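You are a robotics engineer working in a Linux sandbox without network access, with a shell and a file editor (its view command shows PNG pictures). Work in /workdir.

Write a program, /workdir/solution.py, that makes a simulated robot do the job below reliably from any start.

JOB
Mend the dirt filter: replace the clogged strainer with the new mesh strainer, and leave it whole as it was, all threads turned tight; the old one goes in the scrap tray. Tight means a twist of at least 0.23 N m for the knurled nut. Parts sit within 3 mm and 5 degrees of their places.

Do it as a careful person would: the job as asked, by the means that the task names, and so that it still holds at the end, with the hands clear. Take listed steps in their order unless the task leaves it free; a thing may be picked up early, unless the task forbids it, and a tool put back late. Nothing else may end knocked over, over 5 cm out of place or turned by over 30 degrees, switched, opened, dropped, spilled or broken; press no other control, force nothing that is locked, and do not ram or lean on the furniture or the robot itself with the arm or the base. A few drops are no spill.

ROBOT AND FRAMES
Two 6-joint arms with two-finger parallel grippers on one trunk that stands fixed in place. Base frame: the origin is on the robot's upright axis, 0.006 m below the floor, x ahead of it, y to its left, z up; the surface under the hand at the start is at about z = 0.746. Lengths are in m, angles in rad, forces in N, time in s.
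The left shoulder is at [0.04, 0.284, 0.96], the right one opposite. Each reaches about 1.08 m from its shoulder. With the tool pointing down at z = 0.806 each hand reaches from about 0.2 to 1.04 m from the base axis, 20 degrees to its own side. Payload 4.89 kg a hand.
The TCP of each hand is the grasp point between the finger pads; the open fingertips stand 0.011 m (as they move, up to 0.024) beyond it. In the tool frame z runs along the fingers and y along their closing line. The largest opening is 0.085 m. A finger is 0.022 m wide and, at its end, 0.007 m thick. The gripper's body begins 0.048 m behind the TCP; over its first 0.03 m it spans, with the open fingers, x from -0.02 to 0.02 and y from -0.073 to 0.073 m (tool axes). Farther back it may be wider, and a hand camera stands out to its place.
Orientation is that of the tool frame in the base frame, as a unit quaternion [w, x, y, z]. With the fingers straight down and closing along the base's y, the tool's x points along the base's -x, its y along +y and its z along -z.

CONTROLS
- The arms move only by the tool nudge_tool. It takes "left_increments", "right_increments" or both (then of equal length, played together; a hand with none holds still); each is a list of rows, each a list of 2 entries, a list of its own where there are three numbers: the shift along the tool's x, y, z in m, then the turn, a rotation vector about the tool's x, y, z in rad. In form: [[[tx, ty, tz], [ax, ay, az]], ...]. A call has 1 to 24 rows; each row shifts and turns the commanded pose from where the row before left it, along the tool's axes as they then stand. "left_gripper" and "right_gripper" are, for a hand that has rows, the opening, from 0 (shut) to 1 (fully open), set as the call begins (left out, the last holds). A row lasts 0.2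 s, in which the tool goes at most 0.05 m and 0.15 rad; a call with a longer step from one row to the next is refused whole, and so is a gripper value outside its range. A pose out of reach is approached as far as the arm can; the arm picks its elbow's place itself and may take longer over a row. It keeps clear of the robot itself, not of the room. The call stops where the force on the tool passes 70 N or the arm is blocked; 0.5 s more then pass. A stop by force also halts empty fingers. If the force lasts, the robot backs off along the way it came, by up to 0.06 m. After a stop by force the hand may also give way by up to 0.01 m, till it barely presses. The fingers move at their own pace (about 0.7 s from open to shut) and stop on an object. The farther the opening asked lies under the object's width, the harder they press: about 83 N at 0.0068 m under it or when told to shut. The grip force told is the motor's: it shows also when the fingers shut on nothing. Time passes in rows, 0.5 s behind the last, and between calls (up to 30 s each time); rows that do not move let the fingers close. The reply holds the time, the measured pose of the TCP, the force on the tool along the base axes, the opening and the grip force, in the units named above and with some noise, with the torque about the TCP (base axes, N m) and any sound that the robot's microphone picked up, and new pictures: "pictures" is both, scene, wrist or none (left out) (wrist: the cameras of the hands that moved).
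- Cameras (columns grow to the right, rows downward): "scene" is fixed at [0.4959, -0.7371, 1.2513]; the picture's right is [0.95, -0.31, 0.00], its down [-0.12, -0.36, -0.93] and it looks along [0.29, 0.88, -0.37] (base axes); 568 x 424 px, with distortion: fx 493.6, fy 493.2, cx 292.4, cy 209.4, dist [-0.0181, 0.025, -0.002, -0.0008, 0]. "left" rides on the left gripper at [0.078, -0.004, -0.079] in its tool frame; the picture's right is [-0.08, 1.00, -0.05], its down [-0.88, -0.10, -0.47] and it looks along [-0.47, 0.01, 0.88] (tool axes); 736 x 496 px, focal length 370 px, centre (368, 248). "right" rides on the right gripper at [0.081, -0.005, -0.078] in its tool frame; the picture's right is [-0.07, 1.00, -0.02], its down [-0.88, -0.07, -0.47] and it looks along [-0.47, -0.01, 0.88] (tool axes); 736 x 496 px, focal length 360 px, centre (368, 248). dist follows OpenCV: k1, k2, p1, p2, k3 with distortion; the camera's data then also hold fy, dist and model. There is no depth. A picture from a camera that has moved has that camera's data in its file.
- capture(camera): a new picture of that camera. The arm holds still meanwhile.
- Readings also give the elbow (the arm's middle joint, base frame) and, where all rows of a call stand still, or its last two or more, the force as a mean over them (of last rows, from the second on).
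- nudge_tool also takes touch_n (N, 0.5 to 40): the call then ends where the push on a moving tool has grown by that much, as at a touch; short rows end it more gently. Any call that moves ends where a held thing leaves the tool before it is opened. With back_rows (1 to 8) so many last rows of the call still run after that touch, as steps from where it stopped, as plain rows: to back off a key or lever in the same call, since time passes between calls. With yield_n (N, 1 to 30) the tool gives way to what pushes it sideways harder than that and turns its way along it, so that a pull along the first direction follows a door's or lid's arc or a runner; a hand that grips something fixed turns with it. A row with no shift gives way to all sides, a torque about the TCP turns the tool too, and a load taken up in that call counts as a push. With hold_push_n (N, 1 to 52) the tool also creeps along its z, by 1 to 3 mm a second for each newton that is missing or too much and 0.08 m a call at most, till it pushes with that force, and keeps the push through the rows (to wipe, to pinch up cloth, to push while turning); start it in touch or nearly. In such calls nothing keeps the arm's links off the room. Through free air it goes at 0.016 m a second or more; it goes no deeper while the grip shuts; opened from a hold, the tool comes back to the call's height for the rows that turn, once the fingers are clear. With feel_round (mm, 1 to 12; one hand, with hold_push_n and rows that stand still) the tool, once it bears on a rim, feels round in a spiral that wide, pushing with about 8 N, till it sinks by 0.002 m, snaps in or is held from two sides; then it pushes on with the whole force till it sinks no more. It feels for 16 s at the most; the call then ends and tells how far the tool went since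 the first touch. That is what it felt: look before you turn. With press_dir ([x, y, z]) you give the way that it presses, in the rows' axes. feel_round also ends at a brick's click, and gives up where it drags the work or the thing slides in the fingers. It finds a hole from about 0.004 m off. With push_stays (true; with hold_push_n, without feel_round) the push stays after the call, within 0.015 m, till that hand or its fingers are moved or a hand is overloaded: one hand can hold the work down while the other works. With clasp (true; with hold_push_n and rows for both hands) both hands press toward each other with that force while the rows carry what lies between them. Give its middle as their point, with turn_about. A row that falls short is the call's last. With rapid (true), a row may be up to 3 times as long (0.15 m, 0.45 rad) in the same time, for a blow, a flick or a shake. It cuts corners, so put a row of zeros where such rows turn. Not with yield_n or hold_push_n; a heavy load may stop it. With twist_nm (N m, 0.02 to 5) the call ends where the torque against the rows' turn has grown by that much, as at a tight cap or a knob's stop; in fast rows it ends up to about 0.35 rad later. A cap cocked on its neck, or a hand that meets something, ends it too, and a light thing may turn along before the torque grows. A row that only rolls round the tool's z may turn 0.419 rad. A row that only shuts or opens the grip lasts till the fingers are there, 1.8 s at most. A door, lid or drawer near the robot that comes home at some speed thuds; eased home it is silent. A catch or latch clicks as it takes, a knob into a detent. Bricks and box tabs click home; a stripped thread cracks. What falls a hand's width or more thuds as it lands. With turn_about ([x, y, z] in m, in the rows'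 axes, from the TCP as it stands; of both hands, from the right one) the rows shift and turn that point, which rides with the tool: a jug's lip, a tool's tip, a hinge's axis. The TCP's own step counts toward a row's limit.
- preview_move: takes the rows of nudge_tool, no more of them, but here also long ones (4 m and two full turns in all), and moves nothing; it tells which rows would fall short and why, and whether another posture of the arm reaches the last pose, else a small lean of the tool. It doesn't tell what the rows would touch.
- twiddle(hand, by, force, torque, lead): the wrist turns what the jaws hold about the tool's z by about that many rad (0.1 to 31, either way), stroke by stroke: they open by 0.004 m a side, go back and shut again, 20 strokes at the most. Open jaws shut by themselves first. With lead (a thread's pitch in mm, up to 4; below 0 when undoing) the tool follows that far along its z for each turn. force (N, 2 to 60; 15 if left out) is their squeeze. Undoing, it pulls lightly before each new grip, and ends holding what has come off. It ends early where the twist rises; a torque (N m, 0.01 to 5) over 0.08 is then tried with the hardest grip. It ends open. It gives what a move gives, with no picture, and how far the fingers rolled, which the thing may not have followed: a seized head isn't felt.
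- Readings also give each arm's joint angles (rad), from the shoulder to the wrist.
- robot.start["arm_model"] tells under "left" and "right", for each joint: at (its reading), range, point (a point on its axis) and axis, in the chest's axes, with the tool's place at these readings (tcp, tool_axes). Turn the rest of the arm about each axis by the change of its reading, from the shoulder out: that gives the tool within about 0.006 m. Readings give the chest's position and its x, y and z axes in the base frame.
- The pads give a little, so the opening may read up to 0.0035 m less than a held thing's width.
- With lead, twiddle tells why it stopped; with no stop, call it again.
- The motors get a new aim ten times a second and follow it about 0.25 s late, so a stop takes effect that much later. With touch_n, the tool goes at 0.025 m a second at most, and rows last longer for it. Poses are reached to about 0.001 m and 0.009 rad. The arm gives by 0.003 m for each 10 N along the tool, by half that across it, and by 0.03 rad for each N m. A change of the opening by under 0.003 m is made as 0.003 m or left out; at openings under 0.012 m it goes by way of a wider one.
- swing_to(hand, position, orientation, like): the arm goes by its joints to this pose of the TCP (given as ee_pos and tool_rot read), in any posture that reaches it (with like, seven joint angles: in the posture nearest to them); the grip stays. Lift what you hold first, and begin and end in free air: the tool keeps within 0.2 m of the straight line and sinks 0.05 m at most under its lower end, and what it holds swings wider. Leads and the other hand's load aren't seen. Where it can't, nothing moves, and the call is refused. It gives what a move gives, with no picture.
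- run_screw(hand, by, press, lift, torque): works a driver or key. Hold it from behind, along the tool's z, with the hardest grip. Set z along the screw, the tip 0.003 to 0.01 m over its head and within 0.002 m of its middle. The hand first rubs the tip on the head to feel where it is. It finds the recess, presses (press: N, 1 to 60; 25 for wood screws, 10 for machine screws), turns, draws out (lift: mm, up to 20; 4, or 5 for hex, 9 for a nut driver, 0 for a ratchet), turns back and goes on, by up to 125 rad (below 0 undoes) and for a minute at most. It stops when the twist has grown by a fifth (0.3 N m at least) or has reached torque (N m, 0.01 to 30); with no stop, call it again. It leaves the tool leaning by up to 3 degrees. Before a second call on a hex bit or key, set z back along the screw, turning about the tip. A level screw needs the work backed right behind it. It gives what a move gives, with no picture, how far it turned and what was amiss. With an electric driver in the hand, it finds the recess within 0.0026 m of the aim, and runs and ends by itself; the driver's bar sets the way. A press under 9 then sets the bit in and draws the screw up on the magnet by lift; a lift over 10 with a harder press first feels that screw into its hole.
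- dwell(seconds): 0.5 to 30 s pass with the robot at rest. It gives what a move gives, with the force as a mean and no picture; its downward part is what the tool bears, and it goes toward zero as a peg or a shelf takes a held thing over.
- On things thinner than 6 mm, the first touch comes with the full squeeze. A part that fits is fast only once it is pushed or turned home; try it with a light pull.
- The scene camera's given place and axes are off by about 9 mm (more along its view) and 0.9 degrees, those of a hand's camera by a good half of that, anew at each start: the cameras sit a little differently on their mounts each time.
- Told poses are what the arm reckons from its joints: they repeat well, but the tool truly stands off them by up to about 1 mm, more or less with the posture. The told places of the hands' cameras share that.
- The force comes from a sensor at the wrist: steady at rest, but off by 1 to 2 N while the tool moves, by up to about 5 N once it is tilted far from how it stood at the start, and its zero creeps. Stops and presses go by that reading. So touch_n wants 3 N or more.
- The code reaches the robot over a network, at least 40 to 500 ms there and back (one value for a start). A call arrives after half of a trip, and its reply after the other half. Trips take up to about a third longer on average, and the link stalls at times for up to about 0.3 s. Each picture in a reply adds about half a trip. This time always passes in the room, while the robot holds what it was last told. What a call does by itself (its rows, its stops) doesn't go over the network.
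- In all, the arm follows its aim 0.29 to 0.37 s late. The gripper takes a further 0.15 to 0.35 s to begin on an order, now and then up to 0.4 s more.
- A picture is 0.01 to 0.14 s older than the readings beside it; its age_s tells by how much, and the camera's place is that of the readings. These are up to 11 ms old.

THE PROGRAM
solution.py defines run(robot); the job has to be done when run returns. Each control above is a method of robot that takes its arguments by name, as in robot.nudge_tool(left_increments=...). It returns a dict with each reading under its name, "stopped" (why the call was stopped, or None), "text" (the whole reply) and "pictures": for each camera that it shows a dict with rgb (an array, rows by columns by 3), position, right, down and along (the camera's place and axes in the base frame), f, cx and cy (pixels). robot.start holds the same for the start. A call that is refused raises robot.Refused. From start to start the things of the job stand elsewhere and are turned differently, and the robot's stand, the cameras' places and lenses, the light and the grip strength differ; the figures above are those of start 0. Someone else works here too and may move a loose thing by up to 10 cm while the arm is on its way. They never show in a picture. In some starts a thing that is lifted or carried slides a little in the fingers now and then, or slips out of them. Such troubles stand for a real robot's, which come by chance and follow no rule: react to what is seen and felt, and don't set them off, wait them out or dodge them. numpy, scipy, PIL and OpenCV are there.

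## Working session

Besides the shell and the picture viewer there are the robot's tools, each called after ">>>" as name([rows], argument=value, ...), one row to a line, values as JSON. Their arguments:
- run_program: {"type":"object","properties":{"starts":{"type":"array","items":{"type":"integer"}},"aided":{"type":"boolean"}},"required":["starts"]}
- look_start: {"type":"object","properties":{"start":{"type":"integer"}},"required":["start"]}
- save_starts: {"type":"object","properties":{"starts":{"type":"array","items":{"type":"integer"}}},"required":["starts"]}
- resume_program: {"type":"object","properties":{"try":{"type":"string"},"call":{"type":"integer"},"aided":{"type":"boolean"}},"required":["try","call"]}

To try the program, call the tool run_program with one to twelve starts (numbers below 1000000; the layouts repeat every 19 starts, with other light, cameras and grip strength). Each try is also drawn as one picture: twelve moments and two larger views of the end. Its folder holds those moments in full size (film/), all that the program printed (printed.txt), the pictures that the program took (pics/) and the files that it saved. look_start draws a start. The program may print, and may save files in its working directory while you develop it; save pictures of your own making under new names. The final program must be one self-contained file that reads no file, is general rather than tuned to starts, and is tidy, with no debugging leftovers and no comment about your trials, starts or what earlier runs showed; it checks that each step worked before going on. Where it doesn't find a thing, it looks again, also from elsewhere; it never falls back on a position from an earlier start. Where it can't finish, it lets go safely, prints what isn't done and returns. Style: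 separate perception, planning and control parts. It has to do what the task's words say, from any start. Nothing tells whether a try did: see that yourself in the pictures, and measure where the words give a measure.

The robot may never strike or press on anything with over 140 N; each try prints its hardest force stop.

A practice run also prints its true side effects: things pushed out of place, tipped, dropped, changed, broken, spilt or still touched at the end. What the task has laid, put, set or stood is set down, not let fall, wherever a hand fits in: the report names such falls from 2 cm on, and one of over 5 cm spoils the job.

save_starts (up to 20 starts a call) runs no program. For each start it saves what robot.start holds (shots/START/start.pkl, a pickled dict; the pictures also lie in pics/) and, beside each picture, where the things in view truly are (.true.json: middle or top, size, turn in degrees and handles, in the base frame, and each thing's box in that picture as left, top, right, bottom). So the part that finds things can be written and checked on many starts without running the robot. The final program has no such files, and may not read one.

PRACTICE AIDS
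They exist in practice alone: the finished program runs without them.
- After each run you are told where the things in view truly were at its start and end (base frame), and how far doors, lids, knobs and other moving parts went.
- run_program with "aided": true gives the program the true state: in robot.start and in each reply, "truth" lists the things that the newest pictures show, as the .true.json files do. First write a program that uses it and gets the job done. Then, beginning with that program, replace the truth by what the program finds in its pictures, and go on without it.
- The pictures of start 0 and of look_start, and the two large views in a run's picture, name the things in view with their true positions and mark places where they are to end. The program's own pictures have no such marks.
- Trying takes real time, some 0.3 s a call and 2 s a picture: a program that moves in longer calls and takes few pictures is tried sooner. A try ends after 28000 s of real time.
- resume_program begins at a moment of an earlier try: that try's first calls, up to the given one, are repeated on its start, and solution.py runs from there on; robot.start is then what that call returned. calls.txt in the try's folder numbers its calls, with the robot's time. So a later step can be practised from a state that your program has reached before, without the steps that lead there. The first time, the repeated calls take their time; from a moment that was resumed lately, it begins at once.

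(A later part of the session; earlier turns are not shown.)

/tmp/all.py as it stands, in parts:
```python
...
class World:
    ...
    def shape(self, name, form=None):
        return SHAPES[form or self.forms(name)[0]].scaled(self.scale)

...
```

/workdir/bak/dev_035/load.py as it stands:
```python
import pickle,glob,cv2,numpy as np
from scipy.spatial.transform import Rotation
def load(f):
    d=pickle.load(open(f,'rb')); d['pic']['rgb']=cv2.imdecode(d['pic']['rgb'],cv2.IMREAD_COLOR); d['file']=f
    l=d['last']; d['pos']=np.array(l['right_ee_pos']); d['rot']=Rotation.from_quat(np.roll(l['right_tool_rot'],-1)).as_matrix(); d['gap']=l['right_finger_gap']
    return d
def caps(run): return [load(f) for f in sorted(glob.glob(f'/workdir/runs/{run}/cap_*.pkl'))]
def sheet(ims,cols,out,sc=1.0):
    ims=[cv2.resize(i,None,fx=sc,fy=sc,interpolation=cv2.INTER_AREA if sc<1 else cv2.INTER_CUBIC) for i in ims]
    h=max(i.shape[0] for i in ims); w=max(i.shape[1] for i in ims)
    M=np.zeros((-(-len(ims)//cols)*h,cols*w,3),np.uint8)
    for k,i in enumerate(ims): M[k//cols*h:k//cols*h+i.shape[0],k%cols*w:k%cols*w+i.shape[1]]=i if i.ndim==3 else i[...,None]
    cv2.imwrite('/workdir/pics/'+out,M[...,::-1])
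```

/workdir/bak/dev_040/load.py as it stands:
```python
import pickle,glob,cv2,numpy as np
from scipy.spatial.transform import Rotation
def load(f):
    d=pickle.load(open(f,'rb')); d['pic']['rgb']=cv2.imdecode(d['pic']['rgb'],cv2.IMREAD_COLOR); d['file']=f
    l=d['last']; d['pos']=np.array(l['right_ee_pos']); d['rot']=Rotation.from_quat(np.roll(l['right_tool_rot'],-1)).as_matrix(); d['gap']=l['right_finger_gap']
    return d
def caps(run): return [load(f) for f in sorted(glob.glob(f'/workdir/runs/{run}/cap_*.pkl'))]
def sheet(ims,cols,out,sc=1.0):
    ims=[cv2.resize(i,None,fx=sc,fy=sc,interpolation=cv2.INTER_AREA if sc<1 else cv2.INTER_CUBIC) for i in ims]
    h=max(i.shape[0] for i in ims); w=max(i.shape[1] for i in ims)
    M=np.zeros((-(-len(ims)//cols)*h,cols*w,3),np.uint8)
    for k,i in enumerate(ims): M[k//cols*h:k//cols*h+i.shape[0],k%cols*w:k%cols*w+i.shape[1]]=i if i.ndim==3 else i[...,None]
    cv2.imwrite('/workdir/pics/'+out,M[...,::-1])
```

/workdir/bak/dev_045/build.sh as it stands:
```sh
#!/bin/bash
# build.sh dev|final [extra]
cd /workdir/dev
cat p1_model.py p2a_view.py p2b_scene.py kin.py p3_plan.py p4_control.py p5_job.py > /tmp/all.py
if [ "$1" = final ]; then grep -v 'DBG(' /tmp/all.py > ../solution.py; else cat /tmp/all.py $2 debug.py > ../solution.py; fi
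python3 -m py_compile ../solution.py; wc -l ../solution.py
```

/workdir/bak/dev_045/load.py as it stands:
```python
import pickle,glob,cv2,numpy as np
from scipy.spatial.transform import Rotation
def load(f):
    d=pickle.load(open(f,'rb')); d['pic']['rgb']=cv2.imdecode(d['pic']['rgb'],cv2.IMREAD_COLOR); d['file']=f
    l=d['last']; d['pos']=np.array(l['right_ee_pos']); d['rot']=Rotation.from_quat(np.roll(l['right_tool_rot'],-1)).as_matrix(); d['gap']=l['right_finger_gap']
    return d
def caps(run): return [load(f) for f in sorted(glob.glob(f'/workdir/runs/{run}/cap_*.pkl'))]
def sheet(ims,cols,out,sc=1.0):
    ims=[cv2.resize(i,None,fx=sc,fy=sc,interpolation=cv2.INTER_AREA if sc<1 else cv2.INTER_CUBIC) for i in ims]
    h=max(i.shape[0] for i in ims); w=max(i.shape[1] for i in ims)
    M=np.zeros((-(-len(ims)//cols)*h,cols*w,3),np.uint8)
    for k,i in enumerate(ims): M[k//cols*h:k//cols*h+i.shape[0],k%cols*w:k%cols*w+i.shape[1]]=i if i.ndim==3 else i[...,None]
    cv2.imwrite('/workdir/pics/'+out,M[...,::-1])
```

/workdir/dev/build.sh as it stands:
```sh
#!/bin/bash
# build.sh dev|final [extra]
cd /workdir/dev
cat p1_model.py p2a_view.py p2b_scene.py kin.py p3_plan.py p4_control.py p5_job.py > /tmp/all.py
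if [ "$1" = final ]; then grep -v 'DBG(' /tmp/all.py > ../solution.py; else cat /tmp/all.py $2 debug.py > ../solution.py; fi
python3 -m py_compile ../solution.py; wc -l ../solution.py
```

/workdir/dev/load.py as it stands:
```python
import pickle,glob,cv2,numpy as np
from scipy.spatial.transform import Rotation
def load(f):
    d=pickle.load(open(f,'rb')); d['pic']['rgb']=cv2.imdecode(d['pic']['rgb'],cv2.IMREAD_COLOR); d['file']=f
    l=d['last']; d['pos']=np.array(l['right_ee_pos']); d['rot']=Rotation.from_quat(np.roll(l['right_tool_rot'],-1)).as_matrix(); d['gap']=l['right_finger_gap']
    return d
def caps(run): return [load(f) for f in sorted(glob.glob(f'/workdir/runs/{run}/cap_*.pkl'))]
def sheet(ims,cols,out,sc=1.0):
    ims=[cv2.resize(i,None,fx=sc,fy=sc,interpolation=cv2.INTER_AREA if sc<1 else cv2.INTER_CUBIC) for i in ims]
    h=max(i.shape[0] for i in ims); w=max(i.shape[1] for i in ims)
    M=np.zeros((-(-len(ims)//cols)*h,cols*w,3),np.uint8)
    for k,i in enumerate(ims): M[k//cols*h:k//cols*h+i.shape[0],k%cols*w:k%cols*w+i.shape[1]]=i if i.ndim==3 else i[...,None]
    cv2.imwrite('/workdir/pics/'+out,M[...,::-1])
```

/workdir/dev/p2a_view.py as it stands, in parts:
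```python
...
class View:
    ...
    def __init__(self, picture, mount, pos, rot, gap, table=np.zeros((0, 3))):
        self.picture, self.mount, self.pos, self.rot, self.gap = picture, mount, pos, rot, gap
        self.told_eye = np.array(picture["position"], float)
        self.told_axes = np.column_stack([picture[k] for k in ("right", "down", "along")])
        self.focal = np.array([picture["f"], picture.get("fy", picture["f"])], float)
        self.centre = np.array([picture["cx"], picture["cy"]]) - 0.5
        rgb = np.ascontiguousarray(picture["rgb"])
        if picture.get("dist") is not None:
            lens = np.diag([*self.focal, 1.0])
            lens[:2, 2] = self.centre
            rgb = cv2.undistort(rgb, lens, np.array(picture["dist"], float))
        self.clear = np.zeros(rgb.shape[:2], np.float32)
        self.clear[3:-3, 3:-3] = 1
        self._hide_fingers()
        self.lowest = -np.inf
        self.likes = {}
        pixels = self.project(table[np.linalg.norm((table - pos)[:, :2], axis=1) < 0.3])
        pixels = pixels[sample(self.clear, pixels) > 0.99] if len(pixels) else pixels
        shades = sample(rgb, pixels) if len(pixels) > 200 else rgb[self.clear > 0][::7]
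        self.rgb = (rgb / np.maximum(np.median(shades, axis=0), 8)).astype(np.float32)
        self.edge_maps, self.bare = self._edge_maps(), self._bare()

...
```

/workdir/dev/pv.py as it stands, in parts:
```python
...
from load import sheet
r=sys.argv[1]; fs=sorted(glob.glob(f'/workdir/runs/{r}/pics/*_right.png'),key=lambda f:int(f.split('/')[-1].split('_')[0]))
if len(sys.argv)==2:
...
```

```bash
cd /workdir/dev; cp -r /workdir/dev /workdir/bak/dev_049; ./build.sh final; python3 lint.py | head -5; grep -c DBG ../solution.py; awk 'length>120' ../solution.py; cp ../solution.py /workdir/bak/final_050.py; diff /workdir/bak/final_046.py ../solution.py
```

```text
2089 ../solution.py
long function visible_edges 44
unused def run
unused arg tray_pose _pos
undefined set()
['# Shapes', '# Heights on the filter above the table, at nominal size.', '# Perception', '# Planning', "    # How high above a part's foot the pads bear on it, and the fingertips end.", '        else:  # A strainer is held so that the palm stays clear of the rod.', '# Control', '# The job']
0
9c9
< from itertools import combinations, product
---
> from itertools import combinations, islice, product
73a74,78
> def endwise(axis):
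>     """Whether the jaws meet the two ends of a part whose axis points this way in the tool's axes."""
>     return abs(axis[1]) > 0.9
> 
> 
127a133,136
>     def span(self, axis):
>         """How wide it is between the jaws, with its axis this way in the tool's axes."""
>         return 2 * (self.half if endwise(axis) else self.radius)
> 
904a914,920
>     def off_leaflet(self, points):
>         """Which points are clear of the leaflet, whose drawings look like the parts."""
>         return self.leaflet is None or self.leaflet.away(points) > 0
> 
>     def tall_blocks(self, without=None):
>         return [block for block in self.blocks(without) if block.height > 0.012]
> 
907c923
<         blocks = [block for block in self.blocks(without) if block.height > 0.012]
---
>         blocks = self.tall_blocks(without)
951,952c967,968
<     def find(self, name, views, region):
<         """Search the views for a loose part, among the points that region accepts."""
---
>     def likely_spots(self, name, views, region, heights, count):
>         """Where a part's colour shows: first past the known things, then also on them and before them."""
954c970,975
<             return self.is_empty(points, name) & region(points)
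---
>             return self.is_empty(points, name) & self.off_leaflet(points) & region(points)
> 
>         hulls = [block.hull() for block in self.tall_blocks(name)]
>         first, then = (colour_spots(self.shape(name), voters, self.grid, heights, allowed, count)
>                        for voters in ([view.without(*hulls) for view in views], views))
>         return first + [spot for spot in then if all(np.linalg.norm(spot - other) > 0.008 for other in first)]
955a977,978
>     def find(self, name, views, region):
>         """Search the views for a loose part, among the points that region accepts."""
965c988
<             for spot in colour_spots(usual, views, self.grid, levels, allowed, count):
---
>             for spot in self.likely_spots(name, views, region, levels, count):
967,968c990,991
<                 best = surest([best] + [Sighting(*search(self.shape(name, form), seen, spot), form)
<                                         for form in self.forms(name)])
---
>                 found = [Sighting(*search(self.shape(name, form), seen, spot), form) for form in self.forms(name)]
>                 best = surest([best] + [sighting for sighting in found if self.off_leaflet(sighting.place.middle)])
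1148c1171,1173
<         if name == "insert" and -along @ place.axis < 0.99:
---
>         if endwise(place.axis @ rot):
>             width, pads, tips = 2 * shape.half, shape.half, shape.half - 0.3 * shape.radius
>         elif name == "insert" and -along @ place.axis < 0.99:
1166c1191
<         Those that have failed are left out while there are others.
---
>         Those by its ends come last, and those that have failed are left out while there are others.
1174c1199,1200
<             yaws = np.arctan2(place.axis[1], place.axis[0]) + np.array(askew)
---
>             by_ends = [-np.pi / 2, np.pi / 2] * int(shape.reversible and abs(place.axis[2]) < 0.1)
>             yaws = np.arctan2(place.axis[1], place.axis[0]) + np.array(askew + by_ends)
1178c1204
<             skew = abs(grasp.rot[:, 1] @ place.axis)
---
>             skew = min(abs(grasp.hold.axis[1]), np.hypot(*grasp.hold.axis[::2]))
1183c1209
<                     rated.append((cost, grasp))
---
>                     rated.append((cost + endwise(grasp.hold.axis), grasp))
1189a1216,1217
>         if endwise(hold.axis):
>             return 0.0, shape.lying
1203c1231
<         gap = 2 * shape.radius + 0.018
---
>         gap = shape.span(hold.axis) + 0.018
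1233,1237c1261,1275
<         for spot in self.free_spots(name, pos):
<             for pose in self.resting_poses(name, hold, spot, rot):
<                 if tilt < 1 or any(later < 1 for _, later in self.righting_grasps(name, hold.from_tool(*pose))):
<                     return pose
<         return None
---
>         poses = (pose for spot in self.free_spots(name, pos) for pose in self.resting_poses(name, hold, spot, rot))
>         first = None
>         for pose in islice(poses, 48):
>             if tilt < 1 or any(later < 1 for _, later in self.righting_grasps(name, hold.from_tool(*pose))):
>                 return pose
>             first = first or pose
>         return first
> 
>     def grasp_to_park(self, name, place):
>         """The best of the righting grasps with which the part can be parked; or None."""
>         by_hold = {}
>         for grasp, _ in self.righting_grasps(name, place):
>             by_hold.setdefault(tuple(grasp.hold.axis.round(1)), grasp)
>         grasps = islice(by_hold.values(), 40)
>         return next((g for g in grasps if self.parking_pose(name, g.hold, g.pos, g.rot)), None)
1613c1651,1652
<         place = Place(hold.middle * [1, 0, 1], unit(hold.axis * [1, 0, 1])).from_tool(arm.pos, arm.rot)
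---
>         squared = unit(hold.axis * (Y if endwise(hold.axis) else [1, 0, 1]))
>         place = Place(hold.middle * [1, 0, 1], squared).from_tool(arm.pos, arm.rot)
1939,1940c1978
<             grasps = (grasp for grasp, _ in planner.righting_grasps(name, world.loose[name]))
<             grasp = next((g for g in grasps if planner.parking_pose(name, g.hold, g.pos, g.rot)), None)
---
>             grasp = planner.grasp_to_park(name, world.loose[name])
```

>>> run_program(starts=[104,105,106,107,108,109,110,111,112,113])

```text
start 104: the program ran to its end; ended at 919 s after 513 calls; force stops 0; side effects: none; picture: runs/050_start104/film.png
truly, at the start (base frame, m): mesh strainer middle [0.447, -0.184, 0.763], turned 33.0 degrees; filter bowl middle [0.576, -0.18, 0.821], turned -94.0 degrees; magnet ring middle [0.576, -0.18, 0.872], turned -94.0 degrees; knurled nut middle [0.576, -0.18, 0.888], turned 49.0 degrees; scrap tray top [0.575, 0.066, 0.735], turned -92.0 degrees; scrap tray middle [0.575, 0.066, 0.746], turned -92.0 degrees
truly, at the end (base frame, m): mesh strainer middle [0.576, -0.18, 0.809], turned 33.0 degrees; filter bowl middle [0.576, -0.18, 0.821], turned -94.0 degrees; magnet ring middle [0.576, -0.18, 0.872], turned -94.0 degrees; knurled nut middle [0.576, -0.18, 0.888], turned -47.0 degrees; clogged strainer middle [0.576, 0.065, 0.767], turned -94.0 degrees; scrap tray top [0.575, 0.066, 0.735], turned -92.0 degrees
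The nut is on its seat and bore 0.59 N m.
The filter is mended.

start 105: the program ran to its end; ended at 989 s after 532 calls; force stops 0; side effects: none; picture: runs/050_start105/film.png
truly, at the start (base frame, m): mesh strainer middle [0.736, 0.036, 0.767], turned 104.0 degrees; filter bowl middle [0.636, -0.005, 0.826], turned -87.0 degrees; magnet ring middle [0.636, -0.005, 0.878], turned -87.0 degrees; knurled nut middle [0.636, -0.005, 0.895], turned 132.0 degrees; scrap tray top [0.597, 0.233, 0.739], turned -75.0 degrees; scrap tray middle [0.597, 0.233, 0.75], turned -75.0 degrees
truly, at the end (base frame, m): mesh strainer middle [0.636, -0.005, 0.813], turned 102.0 degrees; filter bowl middle [0.635, -0.005, 0.826], turned -87.0 degrees; magnet ring middle [0.635, -0.005, 0.878], turned -87.0 degrees; knurled nut middle [0.636, -0.005, 0.894], turned 34.0 degrees; clogged strainer middle [0.601, 0.233, 0.771], turned -86.0 degrees; scrap tray top [0.597, 0.233, 0.739], turned -75.0 degrees
The nut is on its seat and bore 0.64 N m.
The filter is mended.

start 106: the program ran to its end; ended at 1044 s after 559 calls; force stops 0; side effects: none; picture: runs/050_start106/film.png
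truly, at the start (base frame, m): mesh strainer middle [0.871, -0.183, 0.765], turned 109.0 degrees; filter bowl middle [0.853, -0.085, 0.821], turned -81.0 degrees; magnet ring middle [0.853, -0.085, 0.87], turned -81.0 degrees; knurled nut middle [0.853, -0.085, 0.885], turned -81.0 degrees; scrap tray top [0.82, 0.161, 0.738], turned -101.0 degrees; scrap tray middle [0.82, 0.161, 0.748], turned -101.0 degrees
truly, at the end (base frame, m): mesh strainer middle [0.853, -0.085, 0.809], turned 105.0 degrees; filter bowl middle [0.853, -0.084, 0.821], turned -82.0 degrees; magnet ring middle [0.853, -0.084, 0.87], turned -82.0 degrees; knurled nut middle [0.853, -0.085, 0.885], turned 108.0 degrees; clogged strainer middle [0.822, 0.161, 0.768], turned -82.0 degrees; scrap tray top [0.82, 0.161, 0.738], turned -101.0 degrees
The nut is on its seat and bore 0.56 N m.
The filter is mended.

start 107: the program ran to its end; ended at 1043 s after 535 calls; force stops 0; side effects: none; picture: runs/050_start107/film.png
truly, at the start (base frame, m): mesh strainer middle [0.605, -0.018, 0.77], turned 11.0 degrees; filter bowl middle [0.539, -0.054, 0.825], turned -92.0 degrees; magnet ring middle [0.539, -0.054, 0.873], turned -92.0 degrees; knurled nut middle [0.539, -0.054, 0.889], turned -31.0 degrees; scrap tray top [0.533, 0.192, 0.744], turned -84.0 degrees; scrap tray middle [0.533, 0.192, 0.755], turned -84.0 degrees
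truly, at the end (base frame, m): mesh strainer middle [0.54, -0.054, 0.813], turned 11.0 degrees; filter bowl middle [0.539, -0.055, 0.825], turned -94.0 degrees; magnet ring middle [0.539, -0.055, 0.873], turned -94.0 degrees; knurled nut middle [0.539, -0.054, 0.888], turned 167.0 degrees; clogged strainer middle [0.535, 0.185, 0.774], turned -91.0 degrees; scrap tray top [0.533, 0.192, 0.744], turned -84.0 degrees
The nut is on its seat and bore 0.51 N m.
The filter is mended.

start 108: the program ran to its end; ended at 1188 s after 536 calls; force stops 0; side effects: none; picture: runs/050_start108/film.png
truly, at the start (base frame, m): mesh strainer middle [0.764, -0.142, 0.772], turned 107.0 degrees; filter bowl middle [0.703, -0.085, 0.827], turned -100.0 degrees; magnet ring middle [0.703, -0.085, 0.875], turned -100.0 degrees; knurled nut middle [0.703, -0.085, 0.89], turned -77.0 degrees; scrap tray top [0.748, 0.127, 0.747], turned -85.0 degrees; scrap tray middle [0.748, 0.127, 0.759], turned -85.0 degrees
truly, at the end (base frame, m): mesh strainer middle [0.703, -0.085, 0.815], turned 107.0 degrees; filter bowl middle [0.703, -0.085, 0.827], turned -101.0 degrees; magnet ring middle [0.703, -0.085, 0.875], turned -101.0 degrees; knurled nut middle [0.703, -0.085, 0.889], turned -101.0 degrees; clogged strainer middle [0.749, 0.128, 0.776], turned -97.0 degrees; scrap tray top [0.748, 0.127, 0.747], turned -85.0 degrees
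The nut is on its seat and bore 0.56 N m.
The filter is mended.

start 109: the program ran to its end; ended at 1103 s after 615 calls; force stops 0; side effects: none; picture: runs/050_start109/film.png
truly, at the start (base frame, m): mesh strainer middle [0.863, -0.138, 0.763], turned -125.0 degrees; filter bowl middle [0.728, -0.09, 0.816], turned -97.0 degrees; magnet ring middle [0.728, -0.09, 0.862], turned -97.0 degrees; knurled nut middle [0.728, -0.09, 0.877], turned -82.0 degrees; scrap tray top [0.771, 0.152, 0.739], turned -90.0 degrees; scrap tray middle [0.771, 0.152, 0.751], turned -90.0 degrees
truly, at the end (base frame, m): mesh strainer middle [0.728, -0.09, 0.805], turned -124.0 degrees; filter bowl middle [0.728, -0.09, 0.816], turned -97.0 degrees; magnet ring middle [0.728, -0.09, 0.862], turned -97.0 degrees; knurled nut middle [0.728, -0.09, 0.876], turned -29.0 degrees; clogged strainer middle [0.771, 0.155, 0.768], turned -97.0 degrees; scrap tray top [0.771, 0.152, 0.739], turned -90.0 degrees
Trouble: the nut's thread has not caught.
Trouble: the nut was not as it had been seen.
The nut is on its seat and bore 0.56 N m.
The filter is mended.

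start 110: the program ran to its end; ended at 911 s after 526 calls; force stops 0; side effects: none; picture: runs/050_start110/film.png
truly, at the start (base frame, m): mesh strainer middle [0.818, -0.099, 0.776], turned 114.0 degrees; filter bowl middle [0.688, -0.132, 0.834], turned -82.0 degrees; magnet ring middle [0.688, -0.132, 0.885], turned -82.0 degrees; knurled nut middle [0.688, -0.132, 0.901], turned -82.0 degrees; scrap tray top [0.644, 0.074, 0.749], turned -71.0 degrees; scrap tray middle [0.644, 0.074, 0.76], turned -71.0 degrees
truly, at the end (base frame, m): mesh strainer middle [0.688, -0.131, 0.822], turned 114.0 degrees; filter bowl middle [0.689, -0.132, 0.834], turned -82.0 degrees; magnet ring middle [0.689, -0.132, 0.885], turned -82.0 degrees; knurled nut middle [0.688, -0.132, 0.901], turned 177.0 degrees; clogged strainer middle [0.646, 0.074, 0.78], turned -82.0 degrees; scrap tray top [0.644, 0.074, 0.749], turned -71.0 degrees; scrap tray middle [0.644, 0.074, 0.76], turned -71.0 degrees
The nut is on its seat and bore 0.59 N m.
The filter is mended.

start 111: the program ran to its end; ended at 1044 s after 568 calls; force stops 0; side effects: none; picture: runs/050_start111/film.png
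truly, at the start (base frame, m): mesh strainer middle [0.546, -0.2, 0.777], turned -53.0 degrees; filter bowl middle [0.66, 0.037, 0.833], turned -77.0 degrees; magnet ring middle [0.66, 0.037, 0.881], turned -77.0 degrees; knurled nut middle [0.66, 0.037, 0.896], turned -77.0 degrees; scrap tray top [0.602, 0.277, 0.752], turned -71.0 degrees; scrap tray middle [0.602, 0.277, 0.763], turned -71.0 degrees
truly, at the end (base frame, m): filter bowl middle [0.66, 0.036, 0.833], turned -77.0 degrees; magnet ring middle [0.66, 0.036, 0.881], turned -77.0 degrees; knurled nut middle [0.66, 0.037, 0.896], turned -146.0 degrees; clogged strainer middle [0.603, 0.276, 0.781], turned -77.0 degrees; scrap tray top [0.602, 0.277, 0.752], turned -71.0 degrees
Trouble: the new strainer was not as it had been seen.
The nut is on its seat and bore 0.57 N m.
The filter is mended.

start 112: the program ran to its end; ended at 1042 s after 557 calls; force stops 0; side effects: none; picture: runs/050_start112/film.png
truly, at the start (base frame, m): mesh strainer middle [0.535, -0.091, 0.77], turned 75.0 degrees; filter bowl middle [0.665, -0.118, 0.827], turned -96.0 degrees; magnet ring middle [0.665, -0.118, 0.876], turned -96.0 degrees; knurled nut middle [0.665, -0.118, 0.891], turned -96.0 degrees; scrap tray top [0.697, 0.092, 0.744], turned -112.0 degrees; scrap tray middle [0.697, 0.092, 0.754], turned -112.0 degrees
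truly, at the end (base frame, m): mesh strainer middle [0.666, -0.118, 0.815], turned 76.0 degrees; filter bowl middle [0.666, -0.119, 0.827], turned -94.0 degrees; magnet ring middle [0.666, -0.119, 0.876], turned -95.0 degrees; knurled nut middle [0.665, -0.118, 0.891], turned 131.0 degrees; clogged strainer middle [0.701, 0.089, 0.774], turned -92.0 degrees; scrap tray top [0.697, 0.092, 0.744], turned -112.0 degrees
The nut is on its seat and bore 0.73 N m.
The filter is mended.

start 113: the program ran to its end; ended at 956 s after 547 calls; force stops 0; side effects: none; picture: runs/050_start113/film.png
truly, at the start (base frame, m): mesh strainer middle [0.9, -0.186, 0.774], turned 71.0 degrees; filter bowl middle [0.842, -0.059, 0.833], turned -100.0 degrees; magnet ring middle [0.842, -0.059, 0.884], turned -100.0 degrees; knurled nut middle [0.842, -0.059, 0.9], turned 151.0 degrees; scrap tray top [0.863, 0.177, 0.746], turned -109.0 degrees
truly, at the end (base frame, m): filter bowl middle [0.843, -0.059, 0.833], turned -100.0 degrees; magnet ring middle [0.843, -0.059, 0.884], turned -100.0 degrees; knurled nut middle [0.842, -0.059, 0.899], turned 45.0 degrees; clogged strainer middle [0.863, 0.171, 0.778], turned -96.0 degrees; scrap tray top [0.863, 0.177, 0.746], turned -109.0 degrees
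Trouble: the part slipped out of the fingers.
The nut is on its seat and bore 0.58 N m.
The filter is mended.
```

```bash
cd /workdir/dev; cat > verify.py <<'E'
import sys,glob,json,cv2,numpy as np
from load import sheet
ims=[]
for r in sys.argv[1:]:
    fs=sorted(glob.glob(f'/workdir/runs/{r}/pics/*_right.png'),key=lambda f:int(f.split('/')[-1].split('_')[0]))
    P=np.array([json.load(open(f[:-3]+'json'))['position'] for f in fs])
    ref=P[-6]
    idx=[i for i in range(len(P)) if np.linalg.norm(P[i]-ref)<0.008]
    def crop(i): return cv2.imread(fs[i])[60:380,240:500,::-1].copy()
    def red(i):
        c=crop(i).astype(int); return ((c[...,0]>2.2*c[...,1])&(c[...,0]>70)&(c[...,2]>0.7*c[...,1])).sum()
    bare=[i for i in idx if red(i)<300]
    film=sorted(glob.glob(f'/workdir/runs/{r}/film/*'))
    end=cv2.imread([f for f in film if 'right' not in f and 'left' not in f][-1])[...,::-1]
    end=cv2.resize(end,(int(320*end.shape[1]/end.shape[0]),320))
    im=np.ascontiguousarray(np.hstack([crop(bare[-2]),crop(bare[-1]),end])); cv2.putText(im,r,(4,20),0,0.7,(255,255,0),2); ims.append(im)
sheet(ims,2,'a.png',0.85)
E
ls ../runs/050_start104/film; python3 verify.py $(ls ../runs | grep ^050)
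```

```text
00_0s.png
01_39s.png
02_62s.png
03_118s.png
04_173s.png
05_220s.png
06_310s.png
07_384s.png
08_531s.png
09_730s.png
10_815s.png
11_919s.pngTraceback (most recent call last):
  File "/workdir/dev/verify.py", line 16, in <module>
    im=np.ascontiguousarray(np.hstack([crop(bare[-2]),crop(bare[-1]),end])); cv2.putText(im,r,(4,20),0,0.7,(255,255,0),2); ims.append(im)
                                            ~~~~^^^^
IndexError: list index out of range
```

View /workdir/pics/a.png

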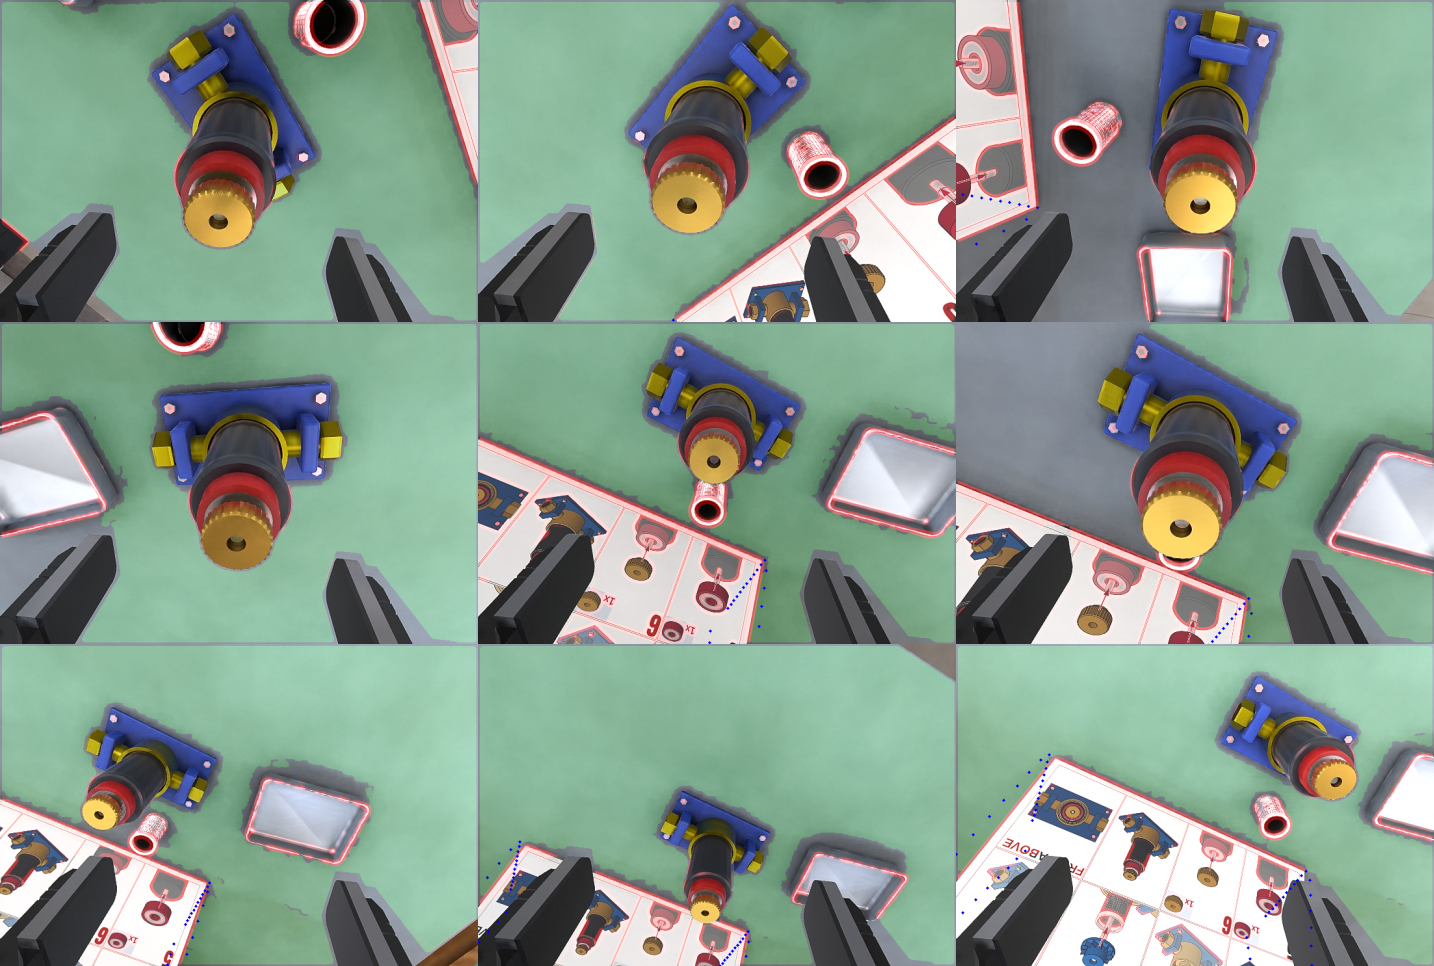

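>>> run_program(starts=[114,115,116,117,118,119,120,121,122])

```text
start 114: the program ran to its end; ended at 935 s after 524 calls; force stops 0; side effects: none; picture: runs/051_start114/film.png
truly, at the start (base frame, m): mesh strainer middle [0.69, -0.218, 0.778], turned 155.0 degrees; filter bowl middle [0.774, 0.0, 0.837], turned -81.0 degrees; magnet ring middle [0.774, 0.0, 0.89], turned -81.0 degrees; knurled nut middle [0.774, 0.0, 0.906], turned -81.0 degrees; scrap tray top [0.757, 0.212, 0.75], turned -71.0 degrees; scrap tray middle [0.757, 0.212, 0.761], turned -71.0 degrees
truly, at the end (base frame, m): mesh strainer middle [0.774, 0.0, 0.825], turned 156.0 degrees; filter bowl middle [0.773, 0.0, 0.837], turned -81.0 degrees; magnet ring middle [0.773, 0.0, 0.89], turned -81.0 degrees; knurled nut middle [0.774, 0.0, 0.906], turned 107.0 degrees; clogged strainer middle [0.735, 0.19, 0.782], turned -81.0 degrees; scrap tray top [0.757, 0.212, 0.75], turned -71.0 degrees
The nut is on its seat and bore 0.64 N m.
The filter is mended.

start 115: the program ran to its end; ended at 1146 s after 576 calls; force stops 0; side effects: none; picture: runs/051_start115/film.png
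truly, at the start (base frame, m): mesh strainer middle [0.626, -0.214, 0.77], turned -94.0 degrees; filter bowl middle [0.794, -0.01, 0.826], turned -96.0 degrees; magnet ring middle [0.794, -0.01, 0.875], turned -96.0 degrees; knurled nut middle [0.794, -0.01, 0.891], turned -96.0 degrees; scrap tray top [0.833, 0.204, 0.743], turned -82.0 degrees
truly, at the end (base frame, m): mesh strainer middle [0.794, -0.01, 0.814], turned -94.0 degrees; filter bowl middle [0.794, -0.01, 0.826], turned -96.0 degrees; magnet ring middle [0.794, -0.01, 0.875], turned -96.0 degrees; knurled nut middle [0.794, -0.01, 0.891], turned 44.0 degrees; clogged strainer middle [0.834, 0.204, 0.774], turned -95.0 degrees; scrap tray top [0.833, 0.204, 0.743], turned -82.0 degrees
The nut is on its seat and bore 0.57 N m.
The filter is mended.

start 116: the program ran to its end; ended at 1239 s after 646 calls; force stops 0; side effects: none; picture: runs/051_start116/film.png
truly, at the start (base frame, m): mesh strainer middle [0.515, -0.237, 0.782], turned -13.0 degrees; filter bowl middle [0.633, -0.093, 0.841], turned -94.0 degrees; magnet ring middle [0.633, -0.093, 0.893], turned -94.0 degrees; knurled nut middle [0.633, -0.093, 0.909], turned -94.0 degrees; scrap tray top [0.628, 0.136, 0.754], turned -92.0 degrees; scrap tray middle [0.628, 0.136, 0.766], turned -92.0 degrees
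truly, at the end (base frame, m): mesh strainer middle [0.633, -0.093, 0.828], turned -35.0 degrees; filter bowl middle [0.634, -0.092, 0.841], turned -95.0 degrees; magnet ring middle [0.634, -0.092, 0.893], turned -95.0 degrees; knurled nut middle [0.633, -0.093, 0.909], turned -81.0 degrees; clogged strainer middle [0.633, 0.136, 0.786], turned -94.0 degrees; scrap tray top [0.628, 0.136, 0.754], turned -92.0 degrees
Trouble: the part slipped out of the fingers.
Trouble: the insert was not as it had been seen.
The nut is on its seat and bore 0.62 N m.
The filter is mended.

start 117: the program ran to its end; ended at 1062 s after 533 calls; force stops 0; side effects: none; picture: runs/051_start117/film.png
truly, at the start (base frame, m): mesh strainer middle [0.503, -0.126, 0.764], turned -178.0 degrees; filter bowl middle [0.661, -0.082, 0.817], turned -94.0 degrees; magnet ring middle [0.661, -0.082, 0.864], turned -94.0 degrees; knurled nut middle [0.661, -0.082, 0.88], turned -98.0 degrees; scrap tray top [0.675, 0.119, 0.739], turned -93.0 degrees; scrap tray middle [0.675, 0.119, 0.751], turned -93.0 degrees
truly, at the end (base frame, m): mesh strainer middle [0.662, -0.082, 0.806], turned -178.0 degrees; filter bowl middle [0.662, -0.081, 0.817], turned -93.0 degrees; magnet ring middle [0.662, -0.081, 0.864], turned -93.0 degrees; knurled nut middle [0.661, -0.082, 0.879], turned -135.0 degrees; clogged strainer middle [0.652, 0.155, 0.768], turned -93.0 degrees; scrap tray top [0.675, 0.119, 0.739], turned -93.0 degrees
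The nut is on its seat and bore 0.56 N m.
The filter is mended.

start 118: the program ran to its end; ended at 1019 s after 572 calls; force stops 0; side effects: none; picture: runs/051_start118/film.png
truly, at the start (base frame, m): mesh strainer middle [0.852, -0.033, 0.765], turned 121.0 degrees; filter bowl middle [0.68, -0.053, 0.82], turned -98.0 degrees; magnet ring middle [0.68, -0.053, 0.869], turned -98.0 degrees; knurled nut middle [0.68, -0.053, 0.884], turned 82.0 degrees; scrap tray top [0.693, 0.174, 0.74], turned -103.0 degrees; scrap tray middle [0.693, 0.174, 0.751], turned -103.0 degrees
truly, at the end (base frame, m): mesh strainer middle [0.68, -0.053, 0.809], turned 123.0 degrees; filter bowl middle [0.679, -0.053, 0.82], turned -98.0 degrees; magnet ring middle [0.679, -0.053, 0.869], turned -98.0 degrees; knurled nut middle [0.68, -0.053, 0.884], turned 110.0 degrees; clogged strainer middle [0.693, 0.17, 0.769], turned -99.0 degrees; scrap tray top [0.693, 0.174, 0.74], turned -103.0 degrees
The nut is on its seat and bore 0.55 N m.
The filter is mended.

start 119: the program ran to its end; ended at 1052 s after 613 calls; force stops 0; side effects: none; picture: runs/051_start119/film.png
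truly, at the start (base frame, m): mesh strainer middle [0.616, -0.297, 0.773], turned -167.0 degrees; filter bowl middle [0.637, -0.156, 0.831], turned -96.0 degrees; magnet ring middle [0.637, -0.156, 0.881], turned -96.0 degrees; knurled nut middle [0.637, -0.156, 0.898], turned 5.0 degrees; scrap tray top [0.638, 0.074, 0.747], turned -98.0 degrees; scrap tray middle [0.638, 0.074, 0.757], turned -98.0 degrees
truly, at the end (base frame, m): filter bowl middle [0.638, -0.157, 0.831], turned -96.0 degrees; magnet ring middle [0.638, -0.157, 0.881], turned -96.0 degrees; knurled nut middle [0.637, -0.156, 0.896], turned 149.0 degrees; clogged strainer middle [0.638, 0.07, 0.777], turned -96.0 degrees; scrap tray top [0.638, 0.074, 0.747], turned -98.0 degrees
The nut is on its seat and bore 0.61 N m.
The filter is mended.

start 120: the program ran to its end; ended at 1146 s after 563 calls; force stops 0; side effects: none; picture: runs/051_start120/film.png
truly, at the start (base frame, m): mesh strainer middle [0.599, -0.275, 0.765], turned -84.0 degrees; filter bowl middle [0.671, -0.141, 0.818], turned -98.0 degrees; magnet ring middle [0.671, -0.141, 0.863], turned -98.0 degrees; knurled nut middle [0.671, -0.141, 0.877], turned -98.0 degrees; scrap tray top [0.717, 0.066, 0.742], turned -79.0 degrees; scrap tray middle [0.717, 0.066, 0.753], turned -79.0 degrees
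truly, at the end (base frame, m): mesh strainer middle [0.67, -0.141, 0.806], turned -86.0 degrees; filter bowl middle [0.671, -0.141, 0.818], turned -98.0 degrees; magnet ring middle [0.671, -0.141, 0.863], turned -98.0 degrees; knurled nut middle [0.671, -0.141, 0.877], turned 66.0 degrees; clogged strainer middle [0.72, 0.064, 0.77], turned -98.0 degrees; scrap tray top [0.717, 0.066, 0.742], turned -79.0 degrees
The nut is on its seat and bore 0.52 N m.
The filter is mended.

start 121: the program ran to its end; ended at 920 s after 515 calls; force stops 0; side effects: none; picture: runs/051_start121/film.png
truly, at the start (base frame, m): mesh strainer middle [0.775, -0.184, 0.776], turned -116.0 degrees; filter bowl middle [0.694, -0.087, 0.833], turned -100.0 degrees; magnet ring middle [0.694, -0.087, 0.883], turned -100.0 degrees; knurled nut middle [0.694, -0.087, 0.899], turned -100.0 degrees; scrap tray top [0.71, 0.129, 0.748], turned -83.0 degrees; scrap tray middle [0.71, 0.129, 0.759], turned -83.0 degrees
truly, at the end (base frame, m): mesh strainer middle [0.695, -0.087, 0.821], turned -117.0 degrees; filter bowl middle [0.694, -0.087, 0.833], turned -100.0 degrees; magnet ring middle [0.694, -0.087, 0.883], turned -100.0 degrees; knurled nut middle [0.694, -0.087, 0.899], turned 82.0 degrees; clogged strainer middle [0.712, 0.126, 0.779], turned -100.0 degrees; scrap tray top [0.71, 0.129, 0.748], turned -83.0 degrees
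The nut is on its seat and bore 0.56 N m.
The filter is mended.

start 122: the program ran to its end; ended at 1165 s after 562 calls; force stops 0; side effects: none; picture: runs/051_start122/film.png
truly, at the start (base frame, m): mesh strainer middle [0.739, -0.006, 0.777], turned -53.0 degrees; filter bowl middle [0.62, 0.044, 0.829], turned -85.0 degrees; magnet ring middle [0.62, 0.044, 0.875], turned -85.0 degrees; knurled nut middle [0.62, 0.044, 0.89], turned -80.0 degrees; scrap tray top [0.58, 0.264, 0.753], turned -88.0 degrees; scrap tray middle [0.58, 0.264, 0.763], turned -88.0 degrees
truly, at the end (base frame, m): mesh strainer middle [0.621, 0.045, 0.818], turned -53.0 degrees; filter bowl middle [0.621, 0.044, 0.829], turned -85.0 degrees; magnet ring middle [0.62, 0.044, 0.875], turned -86.0 degrees; knurled nut middle [0.62, 0.044, 0.889], turned 51.0 degrees; clogged strainer middle [0.585, 0.262, 0.781], turned -83.0 degrees; scrap tray top [0.58, 0.264, 0.753], turned -88.0 degrees
The nut is on its seat and bore 0.57 N m.
The filter is mended.
```

```bash
cd /workdir/dev; cat > verify.py <<'E'
import sys,glob,json,cv2,numpy as np
from load import sheet
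ims=[]
for r in sys.argv[2:]:
    fs=sorted(glob.glob(f'/workdir/runs/{r}/pics/*_right.png'),key=lambda f:int(f.split('/')[-1].split('_')[0]))
    P=np.array([json.load(open(f[:-3]+'json'))['position'] for f in fs])
    k=next(i for i in range(len(P)-4,0,-1) if P[i,2]>1.11)-1
    idx=[i for i in range(1,len(P)) if np.linalg.norm(P[i]-P[k])<0.008 and np.linalg.norm(P[i-1]-P[k-1])<0.008]
    def crop(i): return cv2.imread(fs[i])[50:370,260:480,::-1].copy()
    def red(i):
        c=crop(i).astype(int)[100:270,50:170]; return ((c[...,0]>2.2*c[...,1])&(c[...,0]>60)&(c[...,2]>0.6*c[...,1])).sum()
    bare=[i for i in idx if red(i)<600]
    end=cv2.imread(sorted(glob.glob(f'/workdir/runs/{r}/film/*'))[-1])[...,::-1]
    end=cv2.resize(end,(int(320*end.shape[1]/end.shape[0]),320))
    im=np.ascontiguousarray(np.hstack([crop(bare[-2]),crop(bare[-1]),end])); cv2.putText(im,r,(4,20),0,0.7,(255,255,0),2); ims.append(im)
sheet(ims,2,sys.argv[1],0.9)
E
python3 verify.py v1.png $(ls ../runs | grep ^050) && python3 verify.py v2.png $(ls ../runs | grep ^051); cmp ../solution.py ../bak/final_050.py && cmp ../solution.py ../runs/051_start122/solution.py && echo same
```

```text
same
```

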